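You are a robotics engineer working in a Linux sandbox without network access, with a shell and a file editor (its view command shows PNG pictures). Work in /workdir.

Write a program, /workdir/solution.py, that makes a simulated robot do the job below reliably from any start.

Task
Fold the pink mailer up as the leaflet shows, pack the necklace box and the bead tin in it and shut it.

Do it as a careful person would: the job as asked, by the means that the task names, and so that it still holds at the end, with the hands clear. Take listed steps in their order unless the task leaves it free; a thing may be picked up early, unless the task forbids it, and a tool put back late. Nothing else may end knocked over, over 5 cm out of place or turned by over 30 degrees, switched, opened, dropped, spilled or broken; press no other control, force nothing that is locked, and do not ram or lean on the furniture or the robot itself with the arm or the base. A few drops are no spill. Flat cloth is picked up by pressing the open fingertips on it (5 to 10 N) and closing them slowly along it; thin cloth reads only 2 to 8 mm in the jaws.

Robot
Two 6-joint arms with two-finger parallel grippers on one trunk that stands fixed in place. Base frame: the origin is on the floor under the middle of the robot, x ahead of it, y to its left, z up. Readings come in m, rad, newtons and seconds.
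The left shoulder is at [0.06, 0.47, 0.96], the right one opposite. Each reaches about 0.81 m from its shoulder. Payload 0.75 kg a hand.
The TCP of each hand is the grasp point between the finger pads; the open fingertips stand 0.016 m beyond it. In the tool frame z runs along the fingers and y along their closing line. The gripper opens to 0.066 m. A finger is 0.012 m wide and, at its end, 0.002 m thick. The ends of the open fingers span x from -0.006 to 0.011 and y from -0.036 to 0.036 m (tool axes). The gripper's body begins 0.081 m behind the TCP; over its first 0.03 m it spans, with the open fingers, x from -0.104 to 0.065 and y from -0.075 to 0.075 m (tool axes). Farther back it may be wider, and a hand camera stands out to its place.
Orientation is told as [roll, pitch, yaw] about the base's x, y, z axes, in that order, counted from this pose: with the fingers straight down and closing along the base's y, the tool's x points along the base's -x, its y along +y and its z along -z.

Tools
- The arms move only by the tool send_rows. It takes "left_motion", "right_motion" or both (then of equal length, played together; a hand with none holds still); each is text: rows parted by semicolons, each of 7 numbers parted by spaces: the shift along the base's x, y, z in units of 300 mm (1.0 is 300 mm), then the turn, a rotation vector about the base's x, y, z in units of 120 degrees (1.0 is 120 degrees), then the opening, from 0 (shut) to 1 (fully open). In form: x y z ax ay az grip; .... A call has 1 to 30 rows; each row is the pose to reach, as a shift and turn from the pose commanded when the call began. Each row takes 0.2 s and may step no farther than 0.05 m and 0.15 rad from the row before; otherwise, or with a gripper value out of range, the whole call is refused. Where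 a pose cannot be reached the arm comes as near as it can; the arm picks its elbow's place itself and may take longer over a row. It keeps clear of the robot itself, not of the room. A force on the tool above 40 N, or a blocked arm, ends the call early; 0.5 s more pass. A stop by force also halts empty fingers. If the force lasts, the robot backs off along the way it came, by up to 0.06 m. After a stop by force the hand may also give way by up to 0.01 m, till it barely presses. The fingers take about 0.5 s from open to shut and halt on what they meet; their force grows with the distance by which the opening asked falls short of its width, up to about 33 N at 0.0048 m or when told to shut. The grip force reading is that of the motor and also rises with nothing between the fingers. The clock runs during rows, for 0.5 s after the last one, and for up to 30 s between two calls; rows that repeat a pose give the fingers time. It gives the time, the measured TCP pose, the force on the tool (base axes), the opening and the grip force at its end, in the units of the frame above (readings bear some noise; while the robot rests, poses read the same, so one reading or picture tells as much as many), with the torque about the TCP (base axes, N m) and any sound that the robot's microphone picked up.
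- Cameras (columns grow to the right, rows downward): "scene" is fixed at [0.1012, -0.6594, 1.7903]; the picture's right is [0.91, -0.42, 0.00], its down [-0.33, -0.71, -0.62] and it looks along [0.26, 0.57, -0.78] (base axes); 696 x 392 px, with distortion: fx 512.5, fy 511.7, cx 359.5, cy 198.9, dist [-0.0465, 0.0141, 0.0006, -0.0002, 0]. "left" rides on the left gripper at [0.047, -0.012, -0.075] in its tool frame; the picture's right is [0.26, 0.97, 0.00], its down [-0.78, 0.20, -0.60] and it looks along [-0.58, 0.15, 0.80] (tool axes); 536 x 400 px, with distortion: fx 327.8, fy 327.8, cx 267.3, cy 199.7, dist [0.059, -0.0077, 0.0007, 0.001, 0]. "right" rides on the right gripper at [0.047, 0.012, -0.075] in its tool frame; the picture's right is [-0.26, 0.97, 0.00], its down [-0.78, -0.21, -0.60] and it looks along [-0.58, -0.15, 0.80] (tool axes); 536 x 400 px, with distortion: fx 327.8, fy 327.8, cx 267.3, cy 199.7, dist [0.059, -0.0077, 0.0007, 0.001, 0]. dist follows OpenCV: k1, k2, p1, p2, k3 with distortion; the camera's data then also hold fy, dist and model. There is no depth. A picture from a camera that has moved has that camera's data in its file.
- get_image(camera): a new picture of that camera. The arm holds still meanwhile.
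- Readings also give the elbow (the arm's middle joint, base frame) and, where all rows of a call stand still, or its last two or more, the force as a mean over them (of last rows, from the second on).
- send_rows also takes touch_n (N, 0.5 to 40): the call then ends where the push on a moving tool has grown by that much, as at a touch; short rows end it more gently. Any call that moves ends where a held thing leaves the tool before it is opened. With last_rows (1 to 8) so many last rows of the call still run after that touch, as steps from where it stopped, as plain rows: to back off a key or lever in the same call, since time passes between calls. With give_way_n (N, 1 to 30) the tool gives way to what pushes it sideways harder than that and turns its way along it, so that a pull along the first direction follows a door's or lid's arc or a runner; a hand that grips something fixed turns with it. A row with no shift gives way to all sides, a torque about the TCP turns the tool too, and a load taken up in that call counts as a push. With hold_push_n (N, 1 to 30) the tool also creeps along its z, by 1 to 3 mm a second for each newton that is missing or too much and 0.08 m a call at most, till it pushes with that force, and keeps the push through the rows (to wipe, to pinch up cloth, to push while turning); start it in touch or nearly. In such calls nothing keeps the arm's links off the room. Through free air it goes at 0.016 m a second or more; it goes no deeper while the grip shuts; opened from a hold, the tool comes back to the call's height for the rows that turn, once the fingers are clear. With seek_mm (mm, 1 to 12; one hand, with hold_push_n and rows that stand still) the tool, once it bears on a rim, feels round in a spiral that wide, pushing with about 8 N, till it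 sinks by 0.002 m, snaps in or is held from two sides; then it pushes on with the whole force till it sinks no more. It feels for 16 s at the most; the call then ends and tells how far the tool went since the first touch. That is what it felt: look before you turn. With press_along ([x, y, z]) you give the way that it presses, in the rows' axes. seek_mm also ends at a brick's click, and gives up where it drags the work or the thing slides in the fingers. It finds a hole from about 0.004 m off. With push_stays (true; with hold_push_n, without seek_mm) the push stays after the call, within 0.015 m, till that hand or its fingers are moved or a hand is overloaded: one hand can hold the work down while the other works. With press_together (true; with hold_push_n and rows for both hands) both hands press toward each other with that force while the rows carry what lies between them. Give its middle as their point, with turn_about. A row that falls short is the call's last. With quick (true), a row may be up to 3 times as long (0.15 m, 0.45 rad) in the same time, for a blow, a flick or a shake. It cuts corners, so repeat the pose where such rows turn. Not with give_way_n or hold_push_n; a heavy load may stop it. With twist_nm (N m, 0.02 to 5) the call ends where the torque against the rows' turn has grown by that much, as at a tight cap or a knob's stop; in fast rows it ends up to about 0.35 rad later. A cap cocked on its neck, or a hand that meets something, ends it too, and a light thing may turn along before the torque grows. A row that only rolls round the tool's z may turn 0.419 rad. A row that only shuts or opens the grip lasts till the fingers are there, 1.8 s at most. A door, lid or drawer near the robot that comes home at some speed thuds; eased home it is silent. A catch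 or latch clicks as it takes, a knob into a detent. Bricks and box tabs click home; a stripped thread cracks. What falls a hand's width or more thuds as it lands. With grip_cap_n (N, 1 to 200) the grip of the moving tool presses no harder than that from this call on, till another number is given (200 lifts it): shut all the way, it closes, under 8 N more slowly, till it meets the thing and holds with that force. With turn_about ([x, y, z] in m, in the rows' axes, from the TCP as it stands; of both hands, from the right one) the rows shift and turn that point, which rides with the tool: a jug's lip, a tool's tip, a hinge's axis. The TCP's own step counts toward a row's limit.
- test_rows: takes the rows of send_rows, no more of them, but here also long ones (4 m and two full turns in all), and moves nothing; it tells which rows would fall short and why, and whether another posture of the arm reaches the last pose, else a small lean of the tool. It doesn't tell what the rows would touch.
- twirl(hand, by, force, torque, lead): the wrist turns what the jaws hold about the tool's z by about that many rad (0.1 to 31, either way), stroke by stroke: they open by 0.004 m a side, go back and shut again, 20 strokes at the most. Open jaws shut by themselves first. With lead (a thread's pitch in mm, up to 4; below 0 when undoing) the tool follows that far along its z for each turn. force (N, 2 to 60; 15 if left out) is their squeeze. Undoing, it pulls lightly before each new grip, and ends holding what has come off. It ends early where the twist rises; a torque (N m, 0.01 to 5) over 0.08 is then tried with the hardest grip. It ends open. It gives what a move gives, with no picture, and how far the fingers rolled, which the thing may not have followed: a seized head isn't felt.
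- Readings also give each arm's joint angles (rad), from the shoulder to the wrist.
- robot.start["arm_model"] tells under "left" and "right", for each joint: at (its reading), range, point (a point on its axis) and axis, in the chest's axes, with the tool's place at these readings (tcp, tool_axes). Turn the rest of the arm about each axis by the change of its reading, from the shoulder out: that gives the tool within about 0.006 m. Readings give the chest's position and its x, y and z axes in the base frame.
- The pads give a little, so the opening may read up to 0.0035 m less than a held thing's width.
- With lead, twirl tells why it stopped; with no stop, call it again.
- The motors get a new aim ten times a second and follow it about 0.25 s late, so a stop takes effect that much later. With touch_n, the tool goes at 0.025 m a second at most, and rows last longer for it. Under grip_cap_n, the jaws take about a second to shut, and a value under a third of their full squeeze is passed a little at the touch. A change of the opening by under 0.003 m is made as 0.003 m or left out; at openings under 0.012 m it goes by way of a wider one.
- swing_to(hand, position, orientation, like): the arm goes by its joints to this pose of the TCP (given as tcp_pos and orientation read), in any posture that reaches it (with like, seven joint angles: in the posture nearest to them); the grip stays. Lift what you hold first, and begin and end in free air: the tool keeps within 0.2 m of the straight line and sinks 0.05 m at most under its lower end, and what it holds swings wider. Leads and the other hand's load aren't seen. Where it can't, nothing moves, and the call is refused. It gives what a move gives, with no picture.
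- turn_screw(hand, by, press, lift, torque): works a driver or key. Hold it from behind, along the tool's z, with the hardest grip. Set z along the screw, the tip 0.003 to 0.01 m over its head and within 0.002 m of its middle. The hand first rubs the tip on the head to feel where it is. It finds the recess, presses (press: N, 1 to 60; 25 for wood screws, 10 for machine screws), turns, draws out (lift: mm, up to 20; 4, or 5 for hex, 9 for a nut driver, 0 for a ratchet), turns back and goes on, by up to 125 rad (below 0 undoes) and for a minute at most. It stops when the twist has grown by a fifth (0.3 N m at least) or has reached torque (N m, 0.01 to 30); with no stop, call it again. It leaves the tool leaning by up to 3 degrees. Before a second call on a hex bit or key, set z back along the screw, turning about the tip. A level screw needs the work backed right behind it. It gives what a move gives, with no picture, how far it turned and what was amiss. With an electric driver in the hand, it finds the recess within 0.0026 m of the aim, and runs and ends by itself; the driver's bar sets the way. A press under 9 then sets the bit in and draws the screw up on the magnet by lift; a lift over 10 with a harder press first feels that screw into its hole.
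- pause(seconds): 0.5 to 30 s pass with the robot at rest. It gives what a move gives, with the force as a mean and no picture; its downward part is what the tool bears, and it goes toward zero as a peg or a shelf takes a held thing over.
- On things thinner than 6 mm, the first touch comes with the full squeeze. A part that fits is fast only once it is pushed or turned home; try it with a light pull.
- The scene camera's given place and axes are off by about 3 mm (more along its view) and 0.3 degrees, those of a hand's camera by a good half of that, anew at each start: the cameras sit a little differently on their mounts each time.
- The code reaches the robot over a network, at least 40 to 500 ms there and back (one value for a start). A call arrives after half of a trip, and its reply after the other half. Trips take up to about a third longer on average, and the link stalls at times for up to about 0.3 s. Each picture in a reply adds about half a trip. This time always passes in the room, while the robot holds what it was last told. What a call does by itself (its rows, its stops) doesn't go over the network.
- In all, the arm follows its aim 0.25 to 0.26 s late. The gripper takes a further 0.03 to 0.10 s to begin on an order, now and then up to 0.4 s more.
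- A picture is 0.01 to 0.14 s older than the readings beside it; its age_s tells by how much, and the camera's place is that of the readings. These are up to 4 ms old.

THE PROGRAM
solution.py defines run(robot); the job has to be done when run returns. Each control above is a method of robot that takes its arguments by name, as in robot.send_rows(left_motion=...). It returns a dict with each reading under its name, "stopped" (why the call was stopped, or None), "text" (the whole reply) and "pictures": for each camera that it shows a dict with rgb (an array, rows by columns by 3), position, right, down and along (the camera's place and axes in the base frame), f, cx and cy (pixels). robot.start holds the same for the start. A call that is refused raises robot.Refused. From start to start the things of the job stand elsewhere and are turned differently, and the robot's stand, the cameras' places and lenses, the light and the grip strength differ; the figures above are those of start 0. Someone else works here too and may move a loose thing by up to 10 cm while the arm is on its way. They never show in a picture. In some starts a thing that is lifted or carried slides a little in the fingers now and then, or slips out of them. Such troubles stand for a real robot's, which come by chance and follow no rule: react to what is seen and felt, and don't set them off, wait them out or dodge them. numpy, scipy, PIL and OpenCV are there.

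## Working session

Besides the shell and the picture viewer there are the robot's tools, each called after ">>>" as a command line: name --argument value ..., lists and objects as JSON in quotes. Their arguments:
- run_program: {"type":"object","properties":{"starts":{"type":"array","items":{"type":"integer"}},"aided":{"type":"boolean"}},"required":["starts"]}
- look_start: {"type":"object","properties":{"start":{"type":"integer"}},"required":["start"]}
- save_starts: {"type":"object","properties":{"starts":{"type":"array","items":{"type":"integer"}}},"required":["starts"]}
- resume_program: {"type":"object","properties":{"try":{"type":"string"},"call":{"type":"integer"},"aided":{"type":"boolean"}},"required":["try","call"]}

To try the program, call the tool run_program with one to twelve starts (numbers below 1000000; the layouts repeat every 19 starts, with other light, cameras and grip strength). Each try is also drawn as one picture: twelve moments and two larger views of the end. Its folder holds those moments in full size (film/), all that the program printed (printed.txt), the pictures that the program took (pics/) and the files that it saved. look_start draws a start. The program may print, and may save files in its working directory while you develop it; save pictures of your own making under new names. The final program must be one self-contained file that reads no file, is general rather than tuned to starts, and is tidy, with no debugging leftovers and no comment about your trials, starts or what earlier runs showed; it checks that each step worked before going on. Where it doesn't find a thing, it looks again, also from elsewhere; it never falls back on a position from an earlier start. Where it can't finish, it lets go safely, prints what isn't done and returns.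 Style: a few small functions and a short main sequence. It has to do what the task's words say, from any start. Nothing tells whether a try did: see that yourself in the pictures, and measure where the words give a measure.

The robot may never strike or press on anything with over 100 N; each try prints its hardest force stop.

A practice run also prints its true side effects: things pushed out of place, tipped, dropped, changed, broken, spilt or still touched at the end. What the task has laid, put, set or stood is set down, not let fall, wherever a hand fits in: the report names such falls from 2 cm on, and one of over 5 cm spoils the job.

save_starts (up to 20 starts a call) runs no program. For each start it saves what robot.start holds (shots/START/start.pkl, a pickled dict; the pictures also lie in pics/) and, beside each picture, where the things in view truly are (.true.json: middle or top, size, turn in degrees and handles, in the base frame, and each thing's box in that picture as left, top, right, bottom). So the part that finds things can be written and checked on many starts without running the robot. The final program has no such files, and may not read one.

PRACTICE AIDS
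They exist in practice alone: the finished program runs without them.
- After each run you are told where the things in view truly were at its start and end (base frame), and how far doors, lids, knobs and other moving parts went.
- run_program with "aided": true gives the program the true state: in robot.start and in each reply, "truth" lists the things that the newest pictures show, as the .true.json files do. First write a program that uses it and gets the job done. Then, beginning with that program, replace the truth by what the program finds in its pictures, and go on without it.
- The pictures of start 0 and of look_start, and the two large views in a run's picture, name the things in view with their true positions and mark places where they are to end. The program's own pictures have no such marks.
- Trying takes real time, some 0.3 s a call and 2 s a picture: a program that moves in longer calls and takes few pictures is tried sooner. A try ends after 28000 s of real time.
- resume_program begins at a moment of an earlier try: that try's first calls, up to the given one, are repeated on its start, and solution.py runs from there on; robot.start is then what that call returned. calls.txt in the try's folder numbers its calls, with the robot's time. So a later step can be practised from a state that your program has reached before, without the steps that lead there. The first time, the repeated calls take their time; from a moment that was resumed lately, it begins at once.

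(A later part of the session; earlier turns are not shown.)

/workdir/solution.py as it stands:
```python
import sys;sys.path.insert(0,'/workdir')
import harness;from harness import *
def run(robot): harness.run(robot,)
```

```bash
cd /workdir; ls; wc -l src/*.py; cat go.sh build.sh
```

```text
__pycache__
an.sh
arm.py
build.sh
calls.py
card.py
core.py
crop.py
dev.py
dry.py
ears.py
ex.py
flatfit.py
go.sh
harness.py
hits.py
kin.py
lab.py
lay.py
main.py
mont.py
old
ops.py
ov.py
ovb.py
pics
pics.py
pk.sh
plan.py
rect.py
runs
shots
show.sh
sm.sh
solution.py
src
srch.py
st
start0
t.py
t2.py
t3.py
t4.py
t5.py
t6.py
t7.py
t8.py
top.py
trust.pkl
v
vb.py
vb0.py
x
  346 src/p1_arm.py
   93 src/p2_model.py
  342 src/p3_sight.py
  207 src/p4_bench.py
  643 src/p5_work.py
  102 src/p6_main.py
 1733 total
# usage: sh go.sh 'kwargs' [file with a script(w)]
cd /workdir; sh build.sh
{ echo "import sys;sys.path.insert(0,'/workdir')"; echo "import harness;from harness import *"; [ -n "$2" ] && cat $2; echo "def run(robot): harness.run(robot,$1)"; } > solution.py
cd /workdir; cat src/p*.py > main.py
```

```bash
cd /workdir; cat src/p1_arm.py src/p2_model.py
```

```text
"""Folds a roll-end mailer from its flat blank, packs the necklace box and the bead tin, and shuts it.

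Lengths are in mm and forces in N. Joint angles are in rad, all other angles in degrees.
"""
import re
from itertools import product, repeat as repeated

import cv2
import numpy as np
from scipy.spatial.transform import Rotation


class Unfinished(Exception):
    """A step could not be done."""


# ------------------------------------------------------------------ geometry

TABLE = 740.0
ALONG, ACROSS, UP = np.eye(3)
DOWN_TOOL = np.diag([-1.0, 1.0, -1.0])


def unit(v):
    return np.asarray(v, float) / np.linalg.norm(v)


def rot(vec):
    return cv2.Rodrigues(np.asarray(vec, float))[0]


def turn(axis, deg):
    return rot(np.radians(deg) * unit(axis))


def turn_between(A, B):
    return Rotation.from_matrix(B[:3, :3] @ A[:3, :3].T).as_rotvec()


def frame(R=np.eye(3), p=(0, 0, 0)):
    T = np.zeros(R.shape[:-2] + (4, 4))
    T[..., :3, :3], T[..., :3, 3], T[..., 3, 3] = R, p, 1
    return T


def on_table(x, y, yaw, height=0):
    return frame(turn(UP, yaw), (x, y, TABLE + height))


def inv(T):
    return np.linalg.inv(T)


def apply(T, P):
    """Moves points by a pose, or by each of a stack of poses."""
    P = np.asarray(P, float)
    return P @ np.swapaxes(T[..., :3, :3], -1, -2) + (T[..., :3, 3] if P.ndim == 1 else T[..., None, :3, 3])


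def shifted(T, by):
    return frame(p=by) @ T


def backed(T, by):
    return T @ frame(p=(0, 0, -by))


def blend(A, B, t):
    return frame(rot(t * turn_between(A, B)) @ A[:3, :3], A[:3, 3] + t * (B[:3, 3] - A[:3, 3]))


def lean(azimuth, tilt, roll=0):
    """Fingers point down, leaning by tilt towards azimuth. At roll 0 they close level, the camera underneath."""
    return turn(UP, azimuth) @ turn(ACROSS, -tilt) @ turn(UP, roll) @ DOWN_TOOL


def placed(R, point, local):
    """The pose of orientation R that puts its point `local` at `point`."""
    return frame(R, np.asarray(point, float) - R @ np.asarray(local, float))


def lattice(low, high, n):
    return np.array(list(product(*np.linspace(low, high, n).T)))


LEANS = np.array([lean(az, tilt, roll - az)
                  for tilt in (12, 24, 34, 44, 54) for az in range(-180, 180, 15) for roll in range(-180, 180, 20)])


# ------------------------------------------------------------------ the arms

UPPER_ARM, FOREARM, HAND, JAWS = np.array([59.6, 0.0, 300.0]), 300.0, 199.8, 66.0
UPPER_LEN, UPPER_SKEW = np.linalg.norm(UPPER_ARM), np.arctan2(59.6, 300.0)
Q_LOW = np.array([-2.95, -1.75, UPPER_SKEW + 0.25, -2.95, 0.1, -2.9])
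Q_HIGH = np.array([2.95, 1.18, 3.0, 2.95, 2.1, 2.9])
STIFFNESS = np.array([80, 280, 220, 60, 40, 12.0]) * 1e3
FRICTION = np.array([0.0045, 0.011, 0.006, 0.003, 0.002, 0.004])
TIP = np.array([4.0, 0.0, 15.0])
# Behind the fingers the hand is made of boxes (tool frame): rail, two cameras, wrist.
BODY = np.array([[(-35, -75, -105), (22, 75, -81)], [(-105, -23, -140), (-30, 23, -90)],
                 [(30, -26, -100), (65, 26, -68)], [(-32, -35, -230), (32, 35, -100)]])
BODY_CORNERS = np.vstack([lattice(*box, 2) for box in BODY])
# The hands work between the robot's own stand and the back of the table.
STAND_X, STAND_Z, BACK_X, BACK_Z = 180.0, 842.0, 640.0, 1010.0
STAND_EDGE = np.array([(STAND_X, y, STAND_Z) for y in range(-500, 600, 18)])


def fingertip(side, gap=JAWS):
    return TIP + side * gap / 2 * ACROSS


def finger_points(side, gap):
    """Points all over one finger, which thickens towards its root."""
    return np.array([(x, side * (gap / 2 + y), 15 - k) for k in range(0, 91, 15) for c in [min(k, 57)]
                     for x in (-1 - 0.4 * c, 9 + 0.23 * c) for y in (0, 2 + 0.48 * c)])


def shoulder(side):
    return np.array([60.0, 470.0 * side, 960.0])


def forward(side, q):
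    upper = rot(-side * q[0] * UP) @ rot(q[1] * ACROSS)
    fore = upper @ rot(q[2] * ACROSS)
    R = fore @ rot(-side * q[3] * UP) @ rot(q[4] * ACROSS) @ rot(-side * q[5] * UP)
    return frame(R, shoulder(side) + upper @ UPPER_ARM + fore[:, 2] * FOREARM + R[:, 2] * HAND)


def joints_for(side, T):
    """The joint angles for a pose, or for a stack of poses. Out of reach, the elbow angle turns negative."""
    x, y, z = np.moveaxis(T[..., :3, 3] - T[..., :3, 2] * HAND - shoulder(side), -1, 0)
    waist = np.arctan2(y, x)
    c = (x * x + y * y + z * z - UPPER_LEN ** 2 - FOREARM ** 2) / (2 * UPPER_LEN * FOREARM)
    bend = np.arccos(np.clip(c, -1, 1))
    lift = np.arctan2(np.hypot(x, y), z) - np.arctan2(FOREARM * np.sin(bend), UPPER_LEN + FOREARM * np.cos(bend))
    fore = Rotation.from_euler("ZY", np.stack([waist, lift + bend], -1).reshape(-1, 2)).inv().as_matrix()
    W = fore.reshape(T[..., :3, :3].shape) @ T[..., :3, :3]
    return np.stack([-side * waist, lift - UPPER_SKEW, bend + UPPER_SKEW - 5 * np.maximum(c - 1, 0),
                     -side * np.arctan2(W[..., 1, 2], W[..., 0, 2]), np.arccos(np.clip(W[..., 2, 2], -1, 1)),
                     -side * np.arctan2(W[..., 2, 1], -W[..., 2, 0])], -1)


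def slack(q):
    return np.minimum(q - Q_LOW, Q_HIGH - q).min(-1)


def sag(q):
    fore = FOREARM * np.sin(q[1] + q[2])
    return np.array([0, 42e-6 * (UPPER_LEN * np.sin(q[1] + UPPER_SKEW) + fore), 36e-6 * fore, 0, 0, 0])


def tool_axes(T, points):
    return np.moveaxis(apply(inv(T), points).astype(np.float32), -1, 0)


def finger_room(T, points, gap=0):
    """How far the fingers keep from the points."""
    x, y, z = tool_axes(T, points)
    k = np.clip(15 - z, 0, 57)
    return np.max([np.abs(y) - gap / 2 - 2 - 0.46 * k, x - 9 - 0.21 * k, -1 - 0.37 * k - x, z - 15, -81 - z], 0).min(-1)


def body_room(T, points):
    """How far the rest of the hand keeps from the points, the table and the ends of the work space."""
    P = tool_axes(T, np.vstack([points, STAND_EDGE]))
    rooms = [np.max([np.maximum(a - p, p - b) for p, a, b in zip(P, *box.tolist())], 0).min(-1) for box in BODY]
    x, _, z = np.moveaxis(apply(T, BODY_CORNERS), -1, 0)
    walls = np.min([z - TABLE, np.maximum(x - STAND_X, z - STAND_Z), np.maximum(BACK_X - x, z - BACK_Z)], 0)
    return np.min(rooms + [walls.min(-1)], 0)


def clearance(T, points, gap):
    return np.min([finger_room(T, points, gap), body_room(T, points), T[..., 2, 3] - TABLE - 15], 0)


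def short(have, want):
    return np.maximum(0, want - have)


def strain(side, T, points, gap=0):
    """The cost of poses: it grows as the joints near their limits and the hand nears the points."""
    s, b = slack(joints_for(side, T)), body_room(T, points)
    return (300 * short(s, 0.3) ** 2 + 1000 * short(s, 0.05) + short(b, 25) ** 2 / 40 + 5 * short(b, 6)
            + short(finger_room(T, points, gap), 8) ** 2 / 8)


class Arm:
    """One arm, steered by where its tool truly is: joint offsets, sag and friction are made up for."""

    def __init__(self, robot, name):
        self.robot, self.name, self.side = robot, name, 1 if name == "left" else -1
        self.offset, self.drag, self.load = np.zeros((3, 6))
        self.lag = np.stack([np.zeros(6), FRICTION], 1)  # per joint: steady droop, friction
        self.lag_cov = np.array([np.diag([0.005, 0.3 * f]) ** 2 for f in FRICTION])
        self.grip, self.push, self.contact, self.clicks, self.other = 1.0, np.zeros(3), TIP, 0, None
        self.take(robot.start)
        self.resync()
        self.mount = inv(self.read) @ camera_pose(robot.start["pictures"][name])

    def take(self, reply):
        R = Rotation.from_euler("xyz", reply[self.name + "_orientation"]).as_matrix() @ DOWN_TOOL
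        self.read = frame(R, np.array(reply[self.name + "_tcp_pos"]) * 1e3)
        q, fine = np.delete(reply[self.name + "_joint angles"], 2), joints_for(self.side, self.read)
        self.q = (q + fine) / 2 if np.abs(fine - q).max() < 0.01 else q
        self.elbow, self.gap = np.array(reply[self.name + "_elbow"]) * 1e3, reply[self.name + "_finger_gap"] * 1e3

    def resync(self):
        self.sent, self.aim, self.q_aim = self.read, self.pose(), self.q + self.offset

    def set_offset(self, offset):
        self.q_aim = self.q_aim + offset - self.offset
        self.offset, self.aim = offset, forward(self.side, self.q_aim)

    def pose(self):
        return forward(self.side, self.q + self.offset)

    def tip(self):
        return apply(self.pose(), self.contact)

    def parts(self):
        """Clouds of points, each of which fills a convex part of the hand or the forearm."""
        T = self.pose()
        spine = np.linspace(backed(T, HAND)[:3, 3], self.elbow, 8)
        hand = [lattice(*box, 4) for box in BODY] + [finger_points(side, self.gap) for side in (1, -1)]
        return [apply(T, P) for P in hand] + [(spine[:, None] + lattice([-32] * 3, [32] * 3, 2)).reshape(-1, 3)]

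    def jacobian(self, q):
        here, *moved = [apply(forward(self.side, q + step), self.contact) for step in np.eye(7, 6, -1) * 1e-6]
        return (moved - here) / 1e-6

    def command(self, T, push):
        """The pose to ask for, so that the tool gets to T and pushes with that force."""
        q = joints_for(self.side, T)
        load = self.jacobian(q) @ push / STIFFNESS if push.any() else np.zeros(6)
        self.drag = np.clip(self.drag + (q + load - self.q_aim - self.load) / 0.0015, -1, 1)
        self.q_aim, self.load, self.aim, self.push = q, load, T, push
        return forward(self.side, q - self.offset - sag(q) + self.lag[:, 0] + self.drag * self.lag[:, 1] + load)

    def commands(self, way, step, swing):
        """Cuts waypoints, each a pose or (pose, grip, push), into pairs of pose and grip."""
        for point in way:
            A, g0, f0 = self.aim, self.grip, self.push
            B, g, f = (point + (None,))[:3] if isinstance(point, tuple) else (point, None, None)
            g, f = g0 if g is None else g, f0 if f is None else np.array(f, float)
            n = max(np.linalg.norm(B[:3, 3] - A[:3, 3]) / step, np.linalg.norm(f - f0) / 3,
                    np.degrees(np.linalg.norm(turn_between(A, B))) / swing, 1)
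            for t in np.linspace(0, 1, int(np.ceil(n - 1e-6)) + 1)[1:]:
                self.grip = g0 + (g - g0) * t
                yield self.command(blend(A, B, t), f0 + (f - f0) * t), self.grip

    def send(self, todo, **options):
        """Takes one call's worth of rows from the list and plays them."""
        start, rows = self.sent, []
        while todo and len(rows) < 30:
            T, grip = todo[0]
            n = max(np.linalg.norm(T[:3, 3] - self.sent[:3, 3]) / 46, np.linalg.norm(turn_between(self.sent, T)) / 0.14)
            self.sent = blend(self.sent, T, 1 / np.ceil(n)) if n > 1 else todo.pop(0)[0]
            rows.append((self.sent, grip))
        numbers = [[*(T[:3, 3] - start[:3, 3]) / 300, *turn_between(start, T) / np.radians(120), g] for T, g in rows]
        text = ";".join(" ".join(f"{x:.5f}" for x in row) for row in numbers)
        reply = self.robot.send_rows(**{self.name + "_motion": text}, **options)
        self.take(reply)
        self.clicks += reply["text"].count("click")
        return reply, rows

    def wait(self, seconds):
        self.clicks += self.robot.pause(seconds=seconds)["text"].count("click")

    def go(self, *way, step=30, swing=6, **options):
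        """Follows the waypoints and tells whether it got through. Card that springs off the fingers is no stop."""
        todo = list(self.commands(way, step, swing))
        while todo:
            reply, rows = self.send(todo, **options)
            if reply["stopped"]:
                self.other.push_again(reply)
            if "left the tool" in reply["text"]:
                self.sent, row = self.read, re.search(r"in row (\d+)", reply["text"])
                todo[:0] = rows[int(row[1]) - 1 if row else -1:]
            elif reply["stopped"] or "out of reach" in reply["text"]:
                self.resync()
                return False
        return True

    def push_again(self, reply):
        """A stop of either arm ends the push of both: takes it up again."""
        self.take(reply)
        self.sent = self.read
        if self.push.any():
            self.send([(self.command(self.aim, self.push), self.grip)])

    def learn_lag(self):
        miss = np.clip(self.q_aim - self.offset - self.q, -0.02, 0.02)
        for j in np.flatnonzero(np.abs(self.drag) == 1):
            h, P = np.array([1.0, self.drag[j]]), self.lag_cov[j] + np.diag([0.002 ** 2, 0.0003 ** 2])
            gain = P @ h / (h @ P @ h + 0.0015 ** 2)
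            self.lag[j] += gain * miss[j]
            self.lag_cov[j] = P - np.outer(gain, h @ P)

    def reach(self, *way, within=1.2, **options):
        """Goes through free air, then corrects until the contact point is where it should be."""
        through = self.go(*way, **options)
        for _ in range(3 * through):
            self.learn_lag()
            if np.linalg.norm(self.tip() - apply(self.aim, self.contact)) < within:
                break
            self.q_aim = self.q + self.offset
            self.go(self.aim)
        return through

    def bear(self, force):
        """From a touch: stays where it has got to and presses down with this force."""
        self.aim = shifted(self.aim, UP * (self.tip() - apply(self.aim, self.contact)))
        self.q_aim = joints_for(self.side, self.aim)
        self.go((self.aim, None, -force * UP))

    def set_grip(self, grip, **options):
        self.go((self.aim, grip), **options)

    def let_go(self, grip=None, by=70):
        """Ends the push, opens the jaws and draws the fingers straight back."""
        self.go((self.aim, grip, (0, 0, 0)), grip_cap_n=200)
        self.go(backed(self.aim, by), step=15)

    def swing_to(self, T):
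        self.sent = self.command(T, np.zeros(3))
        angles = Rotation.from_matrix(self.sent[:3, :3] @ DOWN_TOOL).as_euler("xyz")
        self.take(self.robot.swing_to(hand=self.name, position=(self.sent[:3, 3] / 1e3).tolist(), orientation=angles.tolist(),
                                      like=np.insert(self.q_aim - self.offset, 2, 0).tolist()))

    def route(self, T, points):
        """The way to a pose, straight in the joints between two raised postures, that keeps best clear of the points."""
        def raised(q):
            A, (back, up) = forward(self.side, q), np.array([(70, 0), (0, 70), (90, 90), (0, 170), (120, 220)]).T
            poses = np.array([shifted(backed(A, b), u * UP) for b, u in zip(back, up)])
            return [q, *np.clip(joints_for(self.side, poses), Q_LOW + (0, 0, 0.3, 0, 0.2, 0), Q_HIGH)]

        def leg(a, b):
            return [forward(self.side, q) for q in np.linspace(a, b, int(np.abs(b - a).max() / 0.09) + 2)[1:]]

        def cost(a, b):
            return (1 + short(clearance(np.array(leg(a, b)), points, self.gap), 50) ** 2 / 20).sum()

        start, goal = self.q_aim, joints_for(self.side, T)
        outs, ins = [(cost(start, q), q) for q in raised(start)], [(cost(q, goal), q) for q in raised(goal)]
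        _, a, b = min(((c + cost(a, b) + d, a, b) for c, a in outs for d, b in ins), key=lambda way: way[0])
        return leg(start, a) + leg(a, b) + leg(b, goal)


# ------------------------------------------------------------------ the mailer and the things to pack
# The mailer's frame lies on the table under the middle of its base: u towards the lid, v to the left.

CARD = 2.8
BACK, FRONT, LEFT, RIGHT = 1, -1, 1, -1
WALL, HAND_NAME = {BACK: "back", FRONT: "front"}, {LEFT: "left", RIGHT: "right"}


def part(kind, side):
    return f"{HAND_NAME[side]}_{kind}"


def ear_of(end, side):
    return part(WALL[end] + "_ear", side)


def both_sides(half):
    return half + [(u, -v) for u, v in half[::-1]]


def both_ends(half):
    return half + [(-u, v) for u, v in half[::-1]]


def side_panels(side):
    def mirrored(outline, end=1):
        return [(u * end, v * side) for u, v in outline]

    ear = [(63.5, 95), (63.5, 152), (106, 152), (121.1, 127), (121.2, 95)]
    wing = [(126, 86.7), (129, 98.6), (134.5, 109), (144.2, 118.8), (158.3, 130.6), (178, 141), (217, 141), (236, 86.7)]
    inner = both_ends([(58, 168.2), (55, 229), (44, 229), (43, 231.3), (22, 231.3), (21, 229)])
    rows = [("front_ear", "front", mirrored(ear, FRONT)), ("back_ear", "back", mirrored(ear)),
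            ("outer", "base", mirrored(both_ends([(62.3, 98.4), (62.3, 161.5)]))),
            ("top", part("outer", side), mirrored(both_ends([(58.2, 161.3), (58.2, 168.2)]))),
            ("inner", part("top", side), mirrored(inner)), ("wing", "lid", mirrored(wing))]
    return {part(kind, side): (parent, (0, side), outline) for kind, parent, outline in rows}


# name: (parent, direction away from the crease, outline, which begins on the crease)
PANELS = {
    "base": (None, (1, 0), both_sides([(61.5, 98.4), (-61.5, 98.4)])),
    "front": ("base", (-1, 0), both_sides([(-61.5, 95), (-124, 95), (-124, 11), (-117, 8), (-113.5, 3)])),
    "back": ("base", (1, 0), both_sides([(61.5, 95), (124.3, 95)])),
    "lid": ("back", (1, 0), both_sides([(124.3, 86.7), (244, 86.7)])),
    "flap": ("lid", (1, 0), both_sides([(244, 83), (281, 82), (291, 79), (298, 72), (301, 62)])),
    **side_panels(LEFT), **side_panels(RIGHT),
}
CREASES = list(PANELS)[1:]
SLOTS = [[(a, s * 88.8), (b, s * 88.8), (b, s * 93.8), (a, s * 93.8)] for s in (1, -1) for a, b in ((20, 45), (-45, -20))]
BOX, TIN, BOARD = "necklace box", "bead tin", "board"
SIZE = {BOX: (95, 50, 20), TIN: (52, 52, 18), BOARD: (200, 140, 8)}


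def panel_frames(fold):
    """For each panel, the motion from the flat blank to its folded place."""
    F = {"base": np.eye(4)}
    for name in CREASES:
        parent, (du, dv), outline = PANELS[name]
        hinge = (*outline[0], CARD / 2)
        F[name] = F[parent] @ placed(rot(np.radians(fold.get(name, 0.0)) * np.array([dv, -du, 0])), hinge, hinge)
    return F


def rim_points(outline, step):
    P = np.array(outline, float)
    return np.vstack([np.linspace(a, b, int(np.linalg.norm(b - a) / step) + 1, endpoint=False)
                      for a, b in zip(P, np.roll(P, -1, 0))])


def panel_points(name, step, height=CARD / 2):
    P = np.array(PANELS[name][2], np.float32)
    grid = product(*[np.arange(a, b, step).tolist() for a, b in zip(P.min(0), P.max(0))])
    inside = [g for g in grid if cv2.pointPolygonTest(P, g, False) > 0]
    return np.insert(np.vstack(inside + [rim_points(P, step)]), 2, height, 1)


PANEL_POINTS = {name: panel_points(name, 14) for name in PANELS}


def mailer_points(fold, skip=()):
    return np.vstack([apply(F, PANEL_POINTS[name]) for name, F in panel_frames(fold).items() if name not in skip])


def thing_points(name, T):
    a, b, height = SIZE[name]
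    return apply(T, [(x, y, height) for x, y in lattice((-a / 2, -b / 2), (a / 2, b / 2), a // 25 + 2)])


def strip_fold(side, outer, top):
    """The three panels of a side wall; the narrow top and the inner wall bend alike."""
    return {part("outer", side): outer, part("top", side): top, part("inner", side): top}
```

```bash
cd /workdir; cat src/p3_sight.py
```

```text
# ------------------------------------------------------------------ seeing
# The mailer's state is one vector: x, y and yaw of its base, then the angle of each crease.

def camera_pose(pic):
    u, _, vt = np.linalg.svd(np.array([pic["right"], pic["down"], pic["along"]]).T)
    return frame(u @ vt, np.array(pic["position"]) * 1e3)


def project(lens, X):
    z = np.maximum(X[..., 2], 1.0)
    x, y = X[..., 0] / z, X[..., 1] / z
    k1, k2, p1, p2, k3 = lens["dist"]
    r2 = np.minimum(x * x + y * y, 2)
    d = 1 + r2 * (k1 + r2 * (k2 + r2 * k3))
    return np.stack([lens["f"] * (x * d + 2 * p1 * x * y + p2 * (r2 + 2 * x * x)) + lens["cx"],
                     lens["fy"] * (y * d + p1 * (r2 + 2 * y * y) + 2 * p2 * x * y) + lens["cy"]], -1)


def sample(image, pixels):
    """The image at these (fractional) pixels; zero beyond its border."""
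    grid = pixels.reshape(len(pixels), -1, 2).astype(np.float32)
    return cv2.remap(image, grid, None, cv2.INTER_LINEAR).reshape(pixels.shape[:-1] + image.shape[2:])


def open_sight(arm, lens, camera, gap):
    """An image that is 1 where neither the arm's own fingers nor the other arm stand in the camera's way."""
    sight = np.ones(lens["rgb"].shape[:2], np.float32)
    fingers = [apply(inv(arm.mount), finger_points(side, gap)) for side in (1, -1)]
    for X in fingers + [apply(inv(camera), P) for P in arm.other.parts()]:
        if (X[:, 2] > 8).any():
            hull = cv2.convexHull(project(lens, X[X[:, 2] > 8]).astype(np.int32))
            cv2.fillConvexPoly(sight, hull, 0)
    return cv2.erode(sight, np.ones((15, 15), np.uint8), borderValue=0)


def edge_model(step=6):
    """Points along the outlines: their panel, their place, the way into the card, and the crease they lie on, if any."""
    rows = []
    for name, outline, solid in [(name, PANELS[name][2], 1) for name in PANELS] + [("base", slot, -1) for slot in SLOTS]:
        P = np.array(outline, np.float32)
        sense = solid * np.sign(cv2.contourArea(P, True))
        for a, b in zip(P, np.roll(P, -1, 0)):
            n, d = int(np.linalg.norm(b - a) / step + 0.3), unit(b - a)
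            on = [k for k, crease in enumerate(CREASES) for parent, out, line in [PANELS[crease]]
                  if name in (crease, parent) and np.abs((np.array([a, b]) - line[0]) @ out).max() < 0.5]
            rows += [(list(PANELS).index(name), *(a + (k + 0.5) / n * (b - a)), 0, -sense * d[1], sense * d[0], 0, (on + [-1])[0])
                     for k in range(n)]
    rows = np.array(rows)
    return rows[:, 0].astype(int), rows[:, 1:4], rows[:, 4:7], rows[:, 7].astype(int)


def panel_map():
    """The flat blank as an image of panel numbers."""
    image = np.full((600, 700), 255, np.uint8)
    for k, (_, _, outline) in enumerate(PANELS.values()):
        cv2.fillPoly(image, [np.rint(np.array(outline) + 300).astype(np.int32)], k)
    return image


EDGE_PANEL, EDGE_AT, EDGE_INWARD, EDGE_CREASE = edge_model()
PANEL_MAP = panel_map()


def panel_poses(state):
    return on_table(*state[:3]) @ np.array(list(panel_frames(dict(zip(CREASES, state[3:]))).values()))


def carried(T, panel, P):
    """Each point moved by the pose of its panel."""
    T = np.take(T, panel, -3)
    return (T[..., :3, :3] * P[:, None]).sum(-1) + T[..., :3, 3]


def walled_in(state):
    """The edge points that a rolled side wall hides or blurs: those of its ears, its inner wall and its slots."""
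    fold, hidden = dict(zip(CREASES, state[3:])), np.zeros(len(EDGE_AT), bool)
    for side in (LEFT, RIGHT):
        outer, top, inner = strip_fold(side, 0, 0)
        if fold[outer] > 75 and fold[top] + fold[inner] > 160:
            panels = [list(PANELS).index(name) for name in ("base", inner, ear_of(BACK, side), ear_of(FRONT, side))]
            hidden |= np.isin(EDGE_PANEL, panels) & (EDGE_AT[:, 1] * side > 0)
    return hidden


def edges_in_sight(T, state, lens, sight, grazing=0.1):
    """For panel poses in the camera's frame: panel, place, pixel and outward normal of the edge points that show."""
    eyes = inv(T)[:, :3, 3]
    P = EDGE_AT + np.outer(eyes[EDGE_PANEL, 2] > CARD / 2, CARD * UP)
    ray = eyes[EDGE_PANEL] - P
    ridge = -np.sign(ray[:, 2]) * state[3:][EDGE_CREASE] > 25
    ok = (np.abs(ray[:, 2]) > grazing * np.linalg.norm(ray, axis=1)) & np.where(EDGE_CREASE < 0, ~walled_in(state), ridge)
    X = carried(T, EDGE_PANEL, P)
    pixel = project(lens, X)
    ok &= (X[:, 2] > 30) & (sample(sight, pixel) > 0.99)
    panel, P, inward, pixel = EDGE_PANEL[ok], P[ok], EDGE_INWARD[ok], pixel[ok]
    inside = carried(T, panel, P + 2.5 * inward)
    rays = apply(inv(T), inside) - eyes[:, None]
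    share = (CARD / 2 - eyes[:, 2:]) / (rays[..., 2] + 1e-9)
    u, v = np.moveaxis(np.clip(eyes[:, None, :2] + share[..., None] * rays[..., :2] + 300.5, 0, (699, 599)).astype(int), -1, 0)
    ok = ~((share > 0) & (share < 0.997) & (PANEL_MAP[v, u] == np.arange(len(T))[:, None])).any(0)
    normal = (project(lens, carried(T, panel, P + np.cross(inward, UP))) - pixel) @ [[0, 1], [-1, 0]]
    normal *= np.sign(((pixel - project(lens, inside)) * normal).sum(1))[:, None] / (np.linalg.norm(normal, axis=1)[:, None] + 1e-9)
    return panel[ok], P[ok], pixel[ok], normal[ok]


def slopes(nudged, edges, lens):
    """How far each edge point moves along its normal in each of a stack of slightly changed panel poses."""
    panel, P, pixel, normal = edges
    return ((project(lens, carried(nudged, panel, P)) - pixel) * normal).sum(-1).T


class View:
    """A picture from a hand camera, with what is needed to lay models over it."""

    def __init__(self, arm):
        self.arm, self.lens = arm, arm.robot.get_image(camera=arm.name)["pictures"][arm.name]
        self.q = joints_for(arm.side, camera_pose(self.lens) @ inv(arm.mount))
        self.camera = forward(arm.side, self.q + arm.offset) @ arm.mount
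        self.sight = open_sight(arm, self.lens, self.camera, arm.gap)
        self.prepare()

    def prepare(self):
        rgb = cv2.GaussianBlur(self.lens["rgb"].astype(np.float32), (0, 0), 0.7)
        self.logs = np.log(rgb + 14)
        r, g, b = np.moveaxis(self.logs, -1, 0)
        glare = np.clip((262 - rgb[..., 1]) / 90, 0.15, 1)
        blown, lit = np.clip((rgb.min(-1) - 228) / 20, 0, 0.8), np.clip((rgb[..., 0] - 24) / 22, 0, 1)
        pink = np.clip(np.minimum(r + b - 2 * g, 2.5 * (r - g)) / glare / 0.3, blown, 1)
        self.pink, self.tones = pink * lit, np.dstack([(r + b - 2 * g) / glare, (r + g + b) / 3])
        self.odds = cv2.resize((2 * pink - 1) * lit * self.sight, None, fx=0.25, fy=0.25, interpolation=cv2.INTER_AREA)

    def eye(self, trim, wobble):
        """From the base frame into the camera's, given the arm's trim and this one picture's own error."""
        return inv(forward(self.arm.side, self.q + trim[:6]) @ self.arm.mount @ frame(rot(wobble[3:]), trim[6:] + wobble[:3]))

    def cover(self, corners):
        """For each set of panel corners in the camera's frame: how much more pink than other they would cover."""
        scores, mask = [], np.zeros(self.odds.shape, np.uint8)
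        for pixels in np.rint(project(self.lens, corners) * 4 - 6).astype(np.int32):
            mask[:] = 0
            for a, b in zip(CORNER_SPLIT, CORNER_SPLIT[1:]):
                cv2.fillConvexPoly(mask, pixels[a:b], 1, shift=4)
            scores.append(float((self.odds * mask).sum()))
        return np.array(scores)

    def contrast(self, pixel, normal, along):
        """How much it looks like the card's edge at these distances along the normals."""
        at = pixel[:, None] + normal[:, None] * along[:, None]
        step = normal[:, None] * 1.2
        d = sample(self.tones, at - step) - sample(self.tones, at + step)
        strength = np.hypot(np.maximum(d[..., 0], 0), d[..., 1])
        return strength * sample(self.pink, at - 2.5 * step) * (sample(self.sight, at) > 0.99)

    def edge_offsets(self, edges, span):
        """How far along its normal each edge point finds an edge in the picture, and how clearly."""
        along = np.arange(-span - 1, span + 1.1, 0.5)
        strength = self.contrast(*edges[2:], along)
        a, b, c = strength[:, :-2], strength[:, 1:-1], strength[:, 2:]
        merit = np.tanh(b / 0.2) * ((b >= a) & (b > c)) * (1 - 0.5 * (along[1:-1] / span) ** 2)
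        i, k = np.arange(len(b)), merit.argmax(1)
        a, b, c = a[i, k], b[i, k], c[i, k]
        return along[k + 1] + 0.25 * np.clip((c - a) / (2 * b - a - c + 1e-6), -1, 1), np.clip(merit[i, k], 0, 1) ** 2


CORNERS = [np.insert(cv2.convexHull(np.array(outline, np.float32))[:, 0], 2, CARD / 2, 1) for _, _, outline in PANELS.values()]
CORNER_SPLIT = np.cumsum([0] + [len(c) for c in CORNERS])
CORNER_PANEL, CORNERS = np.repeat(np.arange(len(CORNERS)), np.diff(CORNER_SPLIT)), np.vstack(CORNERS)
STATE = 3 + len(CREASES)
TRIM_SPREAD = np.array([0.02, 0.012, 0.02, 0.05, 0.05, 0.05, 1.5, 1.5, 2.0])  # joint offsets, camera on its mount
WOBBLE_SPREAD = np.array([0.8, 0.8, 0.8, 0.004, 0.004, 0.004])


class Fit:
    """The unknowns of some views: the mailer's state, the trim of both arms, and each picture's wobble."""

    def __init__(self, views, state, spread, trim, trim_cov):
        self.views, self.prior = views, np.r_[state, trim, np.zeros(6 * len(views))]
        self.x = self.prior.copy()
        self.known = np.diag(np.r_[spread, TRIM_SPREAD, TRIM_SPREAD, np.tile(WOBBLE_SPREAD, len(views))] ** -2.0)
        self.known[STATE:STATE + 18, STATE:STATE + 18] = inv(trim_cov)
        self.cov = inv(self.known)

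    def own(self, k):
        """Which unknowns place the camera of view k."""
        return np.r_[STATE + 9 * (self.views[k].arm.side < 0) + np.arange(9), STATE + 18 + 6 * k + np.arange(6)]

    def eye(self, k, x):
        return self.views[k].eye(*np.split(x[self.own(k)], [9]))

    def cover(self, places, which):
        corners = carried(panel_poses(np.r_[0, 0, 0, self.x[3:STATE]]), CORNER_PANEL, CORNERS) - TABLE * UP
        P = apply(np.array([on_table(*place) for place in places]), corners)
        return sum(self.views[k].cover(apply(self.eye(k, self.x), P)) for k in which)

    def best_place(self, which, step, wide=1):
        """Where the mailer best covers the pink of these views, by ever finer search."""
        place = self.x[:3]
        while step > 1.5:
            places = place + lattice([-wide] * 3, [wide] * 3, 2 * wide + 1) * (step, step, step / 3)
            place, step, wide = places[self.cover(places, which).argmax()], step * 0.7, 1
        return place

    def align_views(self):
        """Puts each camera's yet unknown error into its wobble, so that all views agree on the mailer's place."""
        self.x[:3] = self.best_place(range(len(self.views)), 25, 5)
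        for k in range(len(self.views)):
            eye = self.eye(k, self.x)
            D = eye @ on_table(*self.x[:3]) @ inv(on_table(*self.best_place([k], 25, 2))) @ inv(eye)
            self.x[self.own(k)[9:]] = np.r_[D[:3, 3], turn_between(np.eye(4), D)]

    def evidence(self, x, play):
        """How well the pictures bear out each edge point in sight, and how much pink the model covers."""
        poses, found, covered = panel_poses(x), [[]], 0
        for k, view in enumerate(self.views):
            T = self.eye(k, x) @ poses
            _, _, pixel, normal = edges_in_sight(T, x[:STATE], view.lens, view.sight)
            covered += view.cover(carried(T, CORNER_PANEL, CORNERS)[None])[0]
            if len(pixel):
                apart = np.unique((pixel // 7) @ (1, 100), return_index=True)[1]
                found.append(np.tanh(view.contrast(pixel[apart], normal[apart], np.arange(-play, play + 1.0)).max(1) / 0.2))
        return np.concatenate(found), covered

    def merit(self, x):
        found, covered = self.evidence(x, 3)
        return (found - 0.45).sum() + 0.08 * covered

    def scan(self, which, values):
        """Tries these values for some of the unknowns, and takes one that fits clearly better."""
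        options = np.tile(self.x, (len(values) + 1, 1))
        options[1:, which] = values
        far = np.abs(options - self.x).max(1)
        self.x = options[np.argmax([self.merit(x) for x in options] - 3 * np.tanh(far / 15))]

    def settle(self, names):
        """Fits the place, and swings the named creases through their range."""
        self.refine((12, 7, 4))
        for axis in turn(UP, self.x[2])[:2, :2].T:
            self.scan([0, 1], self.x[:2] + np.outer(range(-24, 25, 3), axis))
        for k, name in enumerate(CREASES, 3):
            if name in names and name.endswith("outer"):
                self.scan([k, k + 1, k + 2], lattice((0, 0), (90, 90), 10)[:, [0, 1, 1]])
            if name in names:
                self.scan(k, range(-44 if name.endswith(("ear", "wing")) else 0, 113, 4))
        self.refine((7, 5, 4, 3, 3))

    def search(self, names, bar):
        """Tells whether it finds a good fit, however far the mailer and the named creases are from where they should be."""
        for far in (False, True):
            self.x = self.prior.copy()
            if far:
                self.x[:3] = self.best_place(range(len(self.views)), 25, 5)
            for _ in range(3):
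                before = self.x
                self.settle(names)
                if np.abs(self.x - before).max() < 8:
                    break
            if self.trusted(bar):
                return True
        return False

    def trusted(self, bar=0.6):
        found, covered = self.evidence(self.x, 1)
        return len(found) > 70 and found.mean() > bar and covered > 0.6 * sum(view.odds.clip(0).sum() for view in self.views)

    def refine(self, spans):
        """Draws the model's edges onto those of the pictures."""
        steps = np.sqrt(1 / np.diag(self.known)).clip(0, 1) * 0.05
        for span in spans:
            nudged = self.x + np.diag(steps)
            poses, moved = panel_poses(self.x), np.array([panel_poses(x) for x in nudged[:STATE]])
            rows = []
            for k, view in enumerate(self.views):
                eye, own = self.eye(k, self.x), self.own(k)
                edges = edges_in_sight(eye @ poses, self.x[:STATE], view.lens, view.sight)
                if len(edges[0]):
                    J = np.zeros((len(edges[0]), len(self.x)))
                    J[:, :STATE] = slopes(eye @ moved, edges, view.lens)
                    J[:, own] = slopes(np.array([self.eye(k, nudged[i]) @ poses for i in own]), edges, view.lens)
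                    rows.append((J / steps, *view.edge_offsets(edges, span)))
            if not rows:
                return
            J, miss, clear = map(np.concatenate, zip(*rows))
            change = np.zeros(len(self.x))
            for scale in span * np.array([0.8, 0.5, 0.4, 0.4]):
                agree = clear / (1 + ((miss - J @ change) / scale) ** 2) ** 2
                weighted = J.T * agree / (1.5 * scale) ** 2
                self.cov = inv(weighted @ J + self.known)
                change = self.cov @ (weighted @ miss + self.known @ (self.prior - self.x))
            self.x = self.x + change


def rectangle_marks(*sizes):
    """For each side of these rectangles: points on it, each with the direction of its normal."""
    along = np.linspace(-0.42, 0.42, 7)
    return ([[(t * a, s * b / 2, 90) for a, b in sizes for t in along] for s in (1, -1)]
            + [[(s * a / 2, t * b, 0) for a, b in sizes for t in along[::2]] for s in (1, -1)])


def circle_marks(*radii):
    return [[(*turn(UP, a)[:2, 0] * r, a) for r in radii for a in range(start, start + 90, 15)] for start in range(0, 360, 90)]


# How the top of each thing looks: edges, coloured points, the weights of log r, g and b in that colour, plain points
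LOOKS = {
    BOX: (rectangle_marks((95, 50), (87, 42)), lattice((-38, -15), (38, 15), 4), (-6, 0, 6),
          [(x, y) for x in range(-36, 37, 9) for y in (-14, 14)]),
    TIN: (circle_marks(25.5, 20.5), lattice((-12, -12), (12, 12), 4), (-5, 5, 0), []),
    BOARD: (rectangle_marks((188, 128)), lattice((-80, -52), (80, 52), 5), (-4, 0, 4), []),
}


def plan_maps(view, eye, centre, height, half, scale, tint):
    """The picture as from straight above: its edges across each of twelve directions, a colour, and where it is plain."""
    x, y = np.meshgrid(*[np.arange(-half, half + 1) * scale] * 2)
    pixels = project(view.lens, apply(eye, np.dstack([x + centre[0], y + centre[1], 0 * x + TABLE + height])))
    logs = cv2.GaussianBlur(sample(view.logs, pixels), (0, 0), 0.8)
    dy, dx = np.gradient(logs, axis=(0, 1))
    across = np.array([np.linalg.norm(dx * np.cos(a) + dy * np.sin(a), axis=2) for a in np.radians(range(0, 180, 15))])
    edges = np.tanh(np.maximum(across - 2 * np.roll(across, 6, 0), 0) / 0.1)
    maps = np.r_[edges, [np.clip(logs @ tint, -1, 1), 1 - np.tanh(across.max(0) / 0.15)]]
    return maps.astype(np.float32) * (sample(view.sight, pixels) > 0.99)


def match_thing(view, eye, name, centre, foot, radius):
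    """The pose near the centre in which the thing best matches the picture, and how well, from 0 to 1."""
    def mean(points, layers, yaw):
        corners = np.rint(np.array(points)[:, :2] @ turn(UP, yaw)[:2, :2].T / scale).astype(int) + half - n
        return sum(maps[k, y:y + 2 * n + 1, x:x + 2 * n + 1] for (x, y), k in zip(corners, layers)) / len(points)

    def score(yaw):
        edges = np.prod([0.03 + mean(side, [round((a + yaw) / 15) % 12 for _, _, a in side], yaw) for side in sides], 0) ** 0.25
        return edges * (0.3 + 0.7 * mean(coloured, repeated(12), yaw)) * (mean(plain, repeated(13), yaw) if plain else 1)

    sides, coloured, tint, plain = LOOKS[name]
    scale, turns = 3 if name == BOARD else 1, [0] if name == TIN else range(0, 180, 3)
    n, half = int(radius / scale), int((radius + np.hypot(*SIZE[name][:2]) / 2) / scale) + 2
    maps = plan_maps(view, eye, centre, foot + SIZE[name][2], half, scale, tint)
    scores = np.array([score(yaw) for yaw in turns])
    k, y, x = np.unravel_index(scores.argmax(), scores.shape)
    return on_table(centre[0] + (x - n) * scale, centre[1] + (y - n) * scale, turns[k], foot), scores.max()
```

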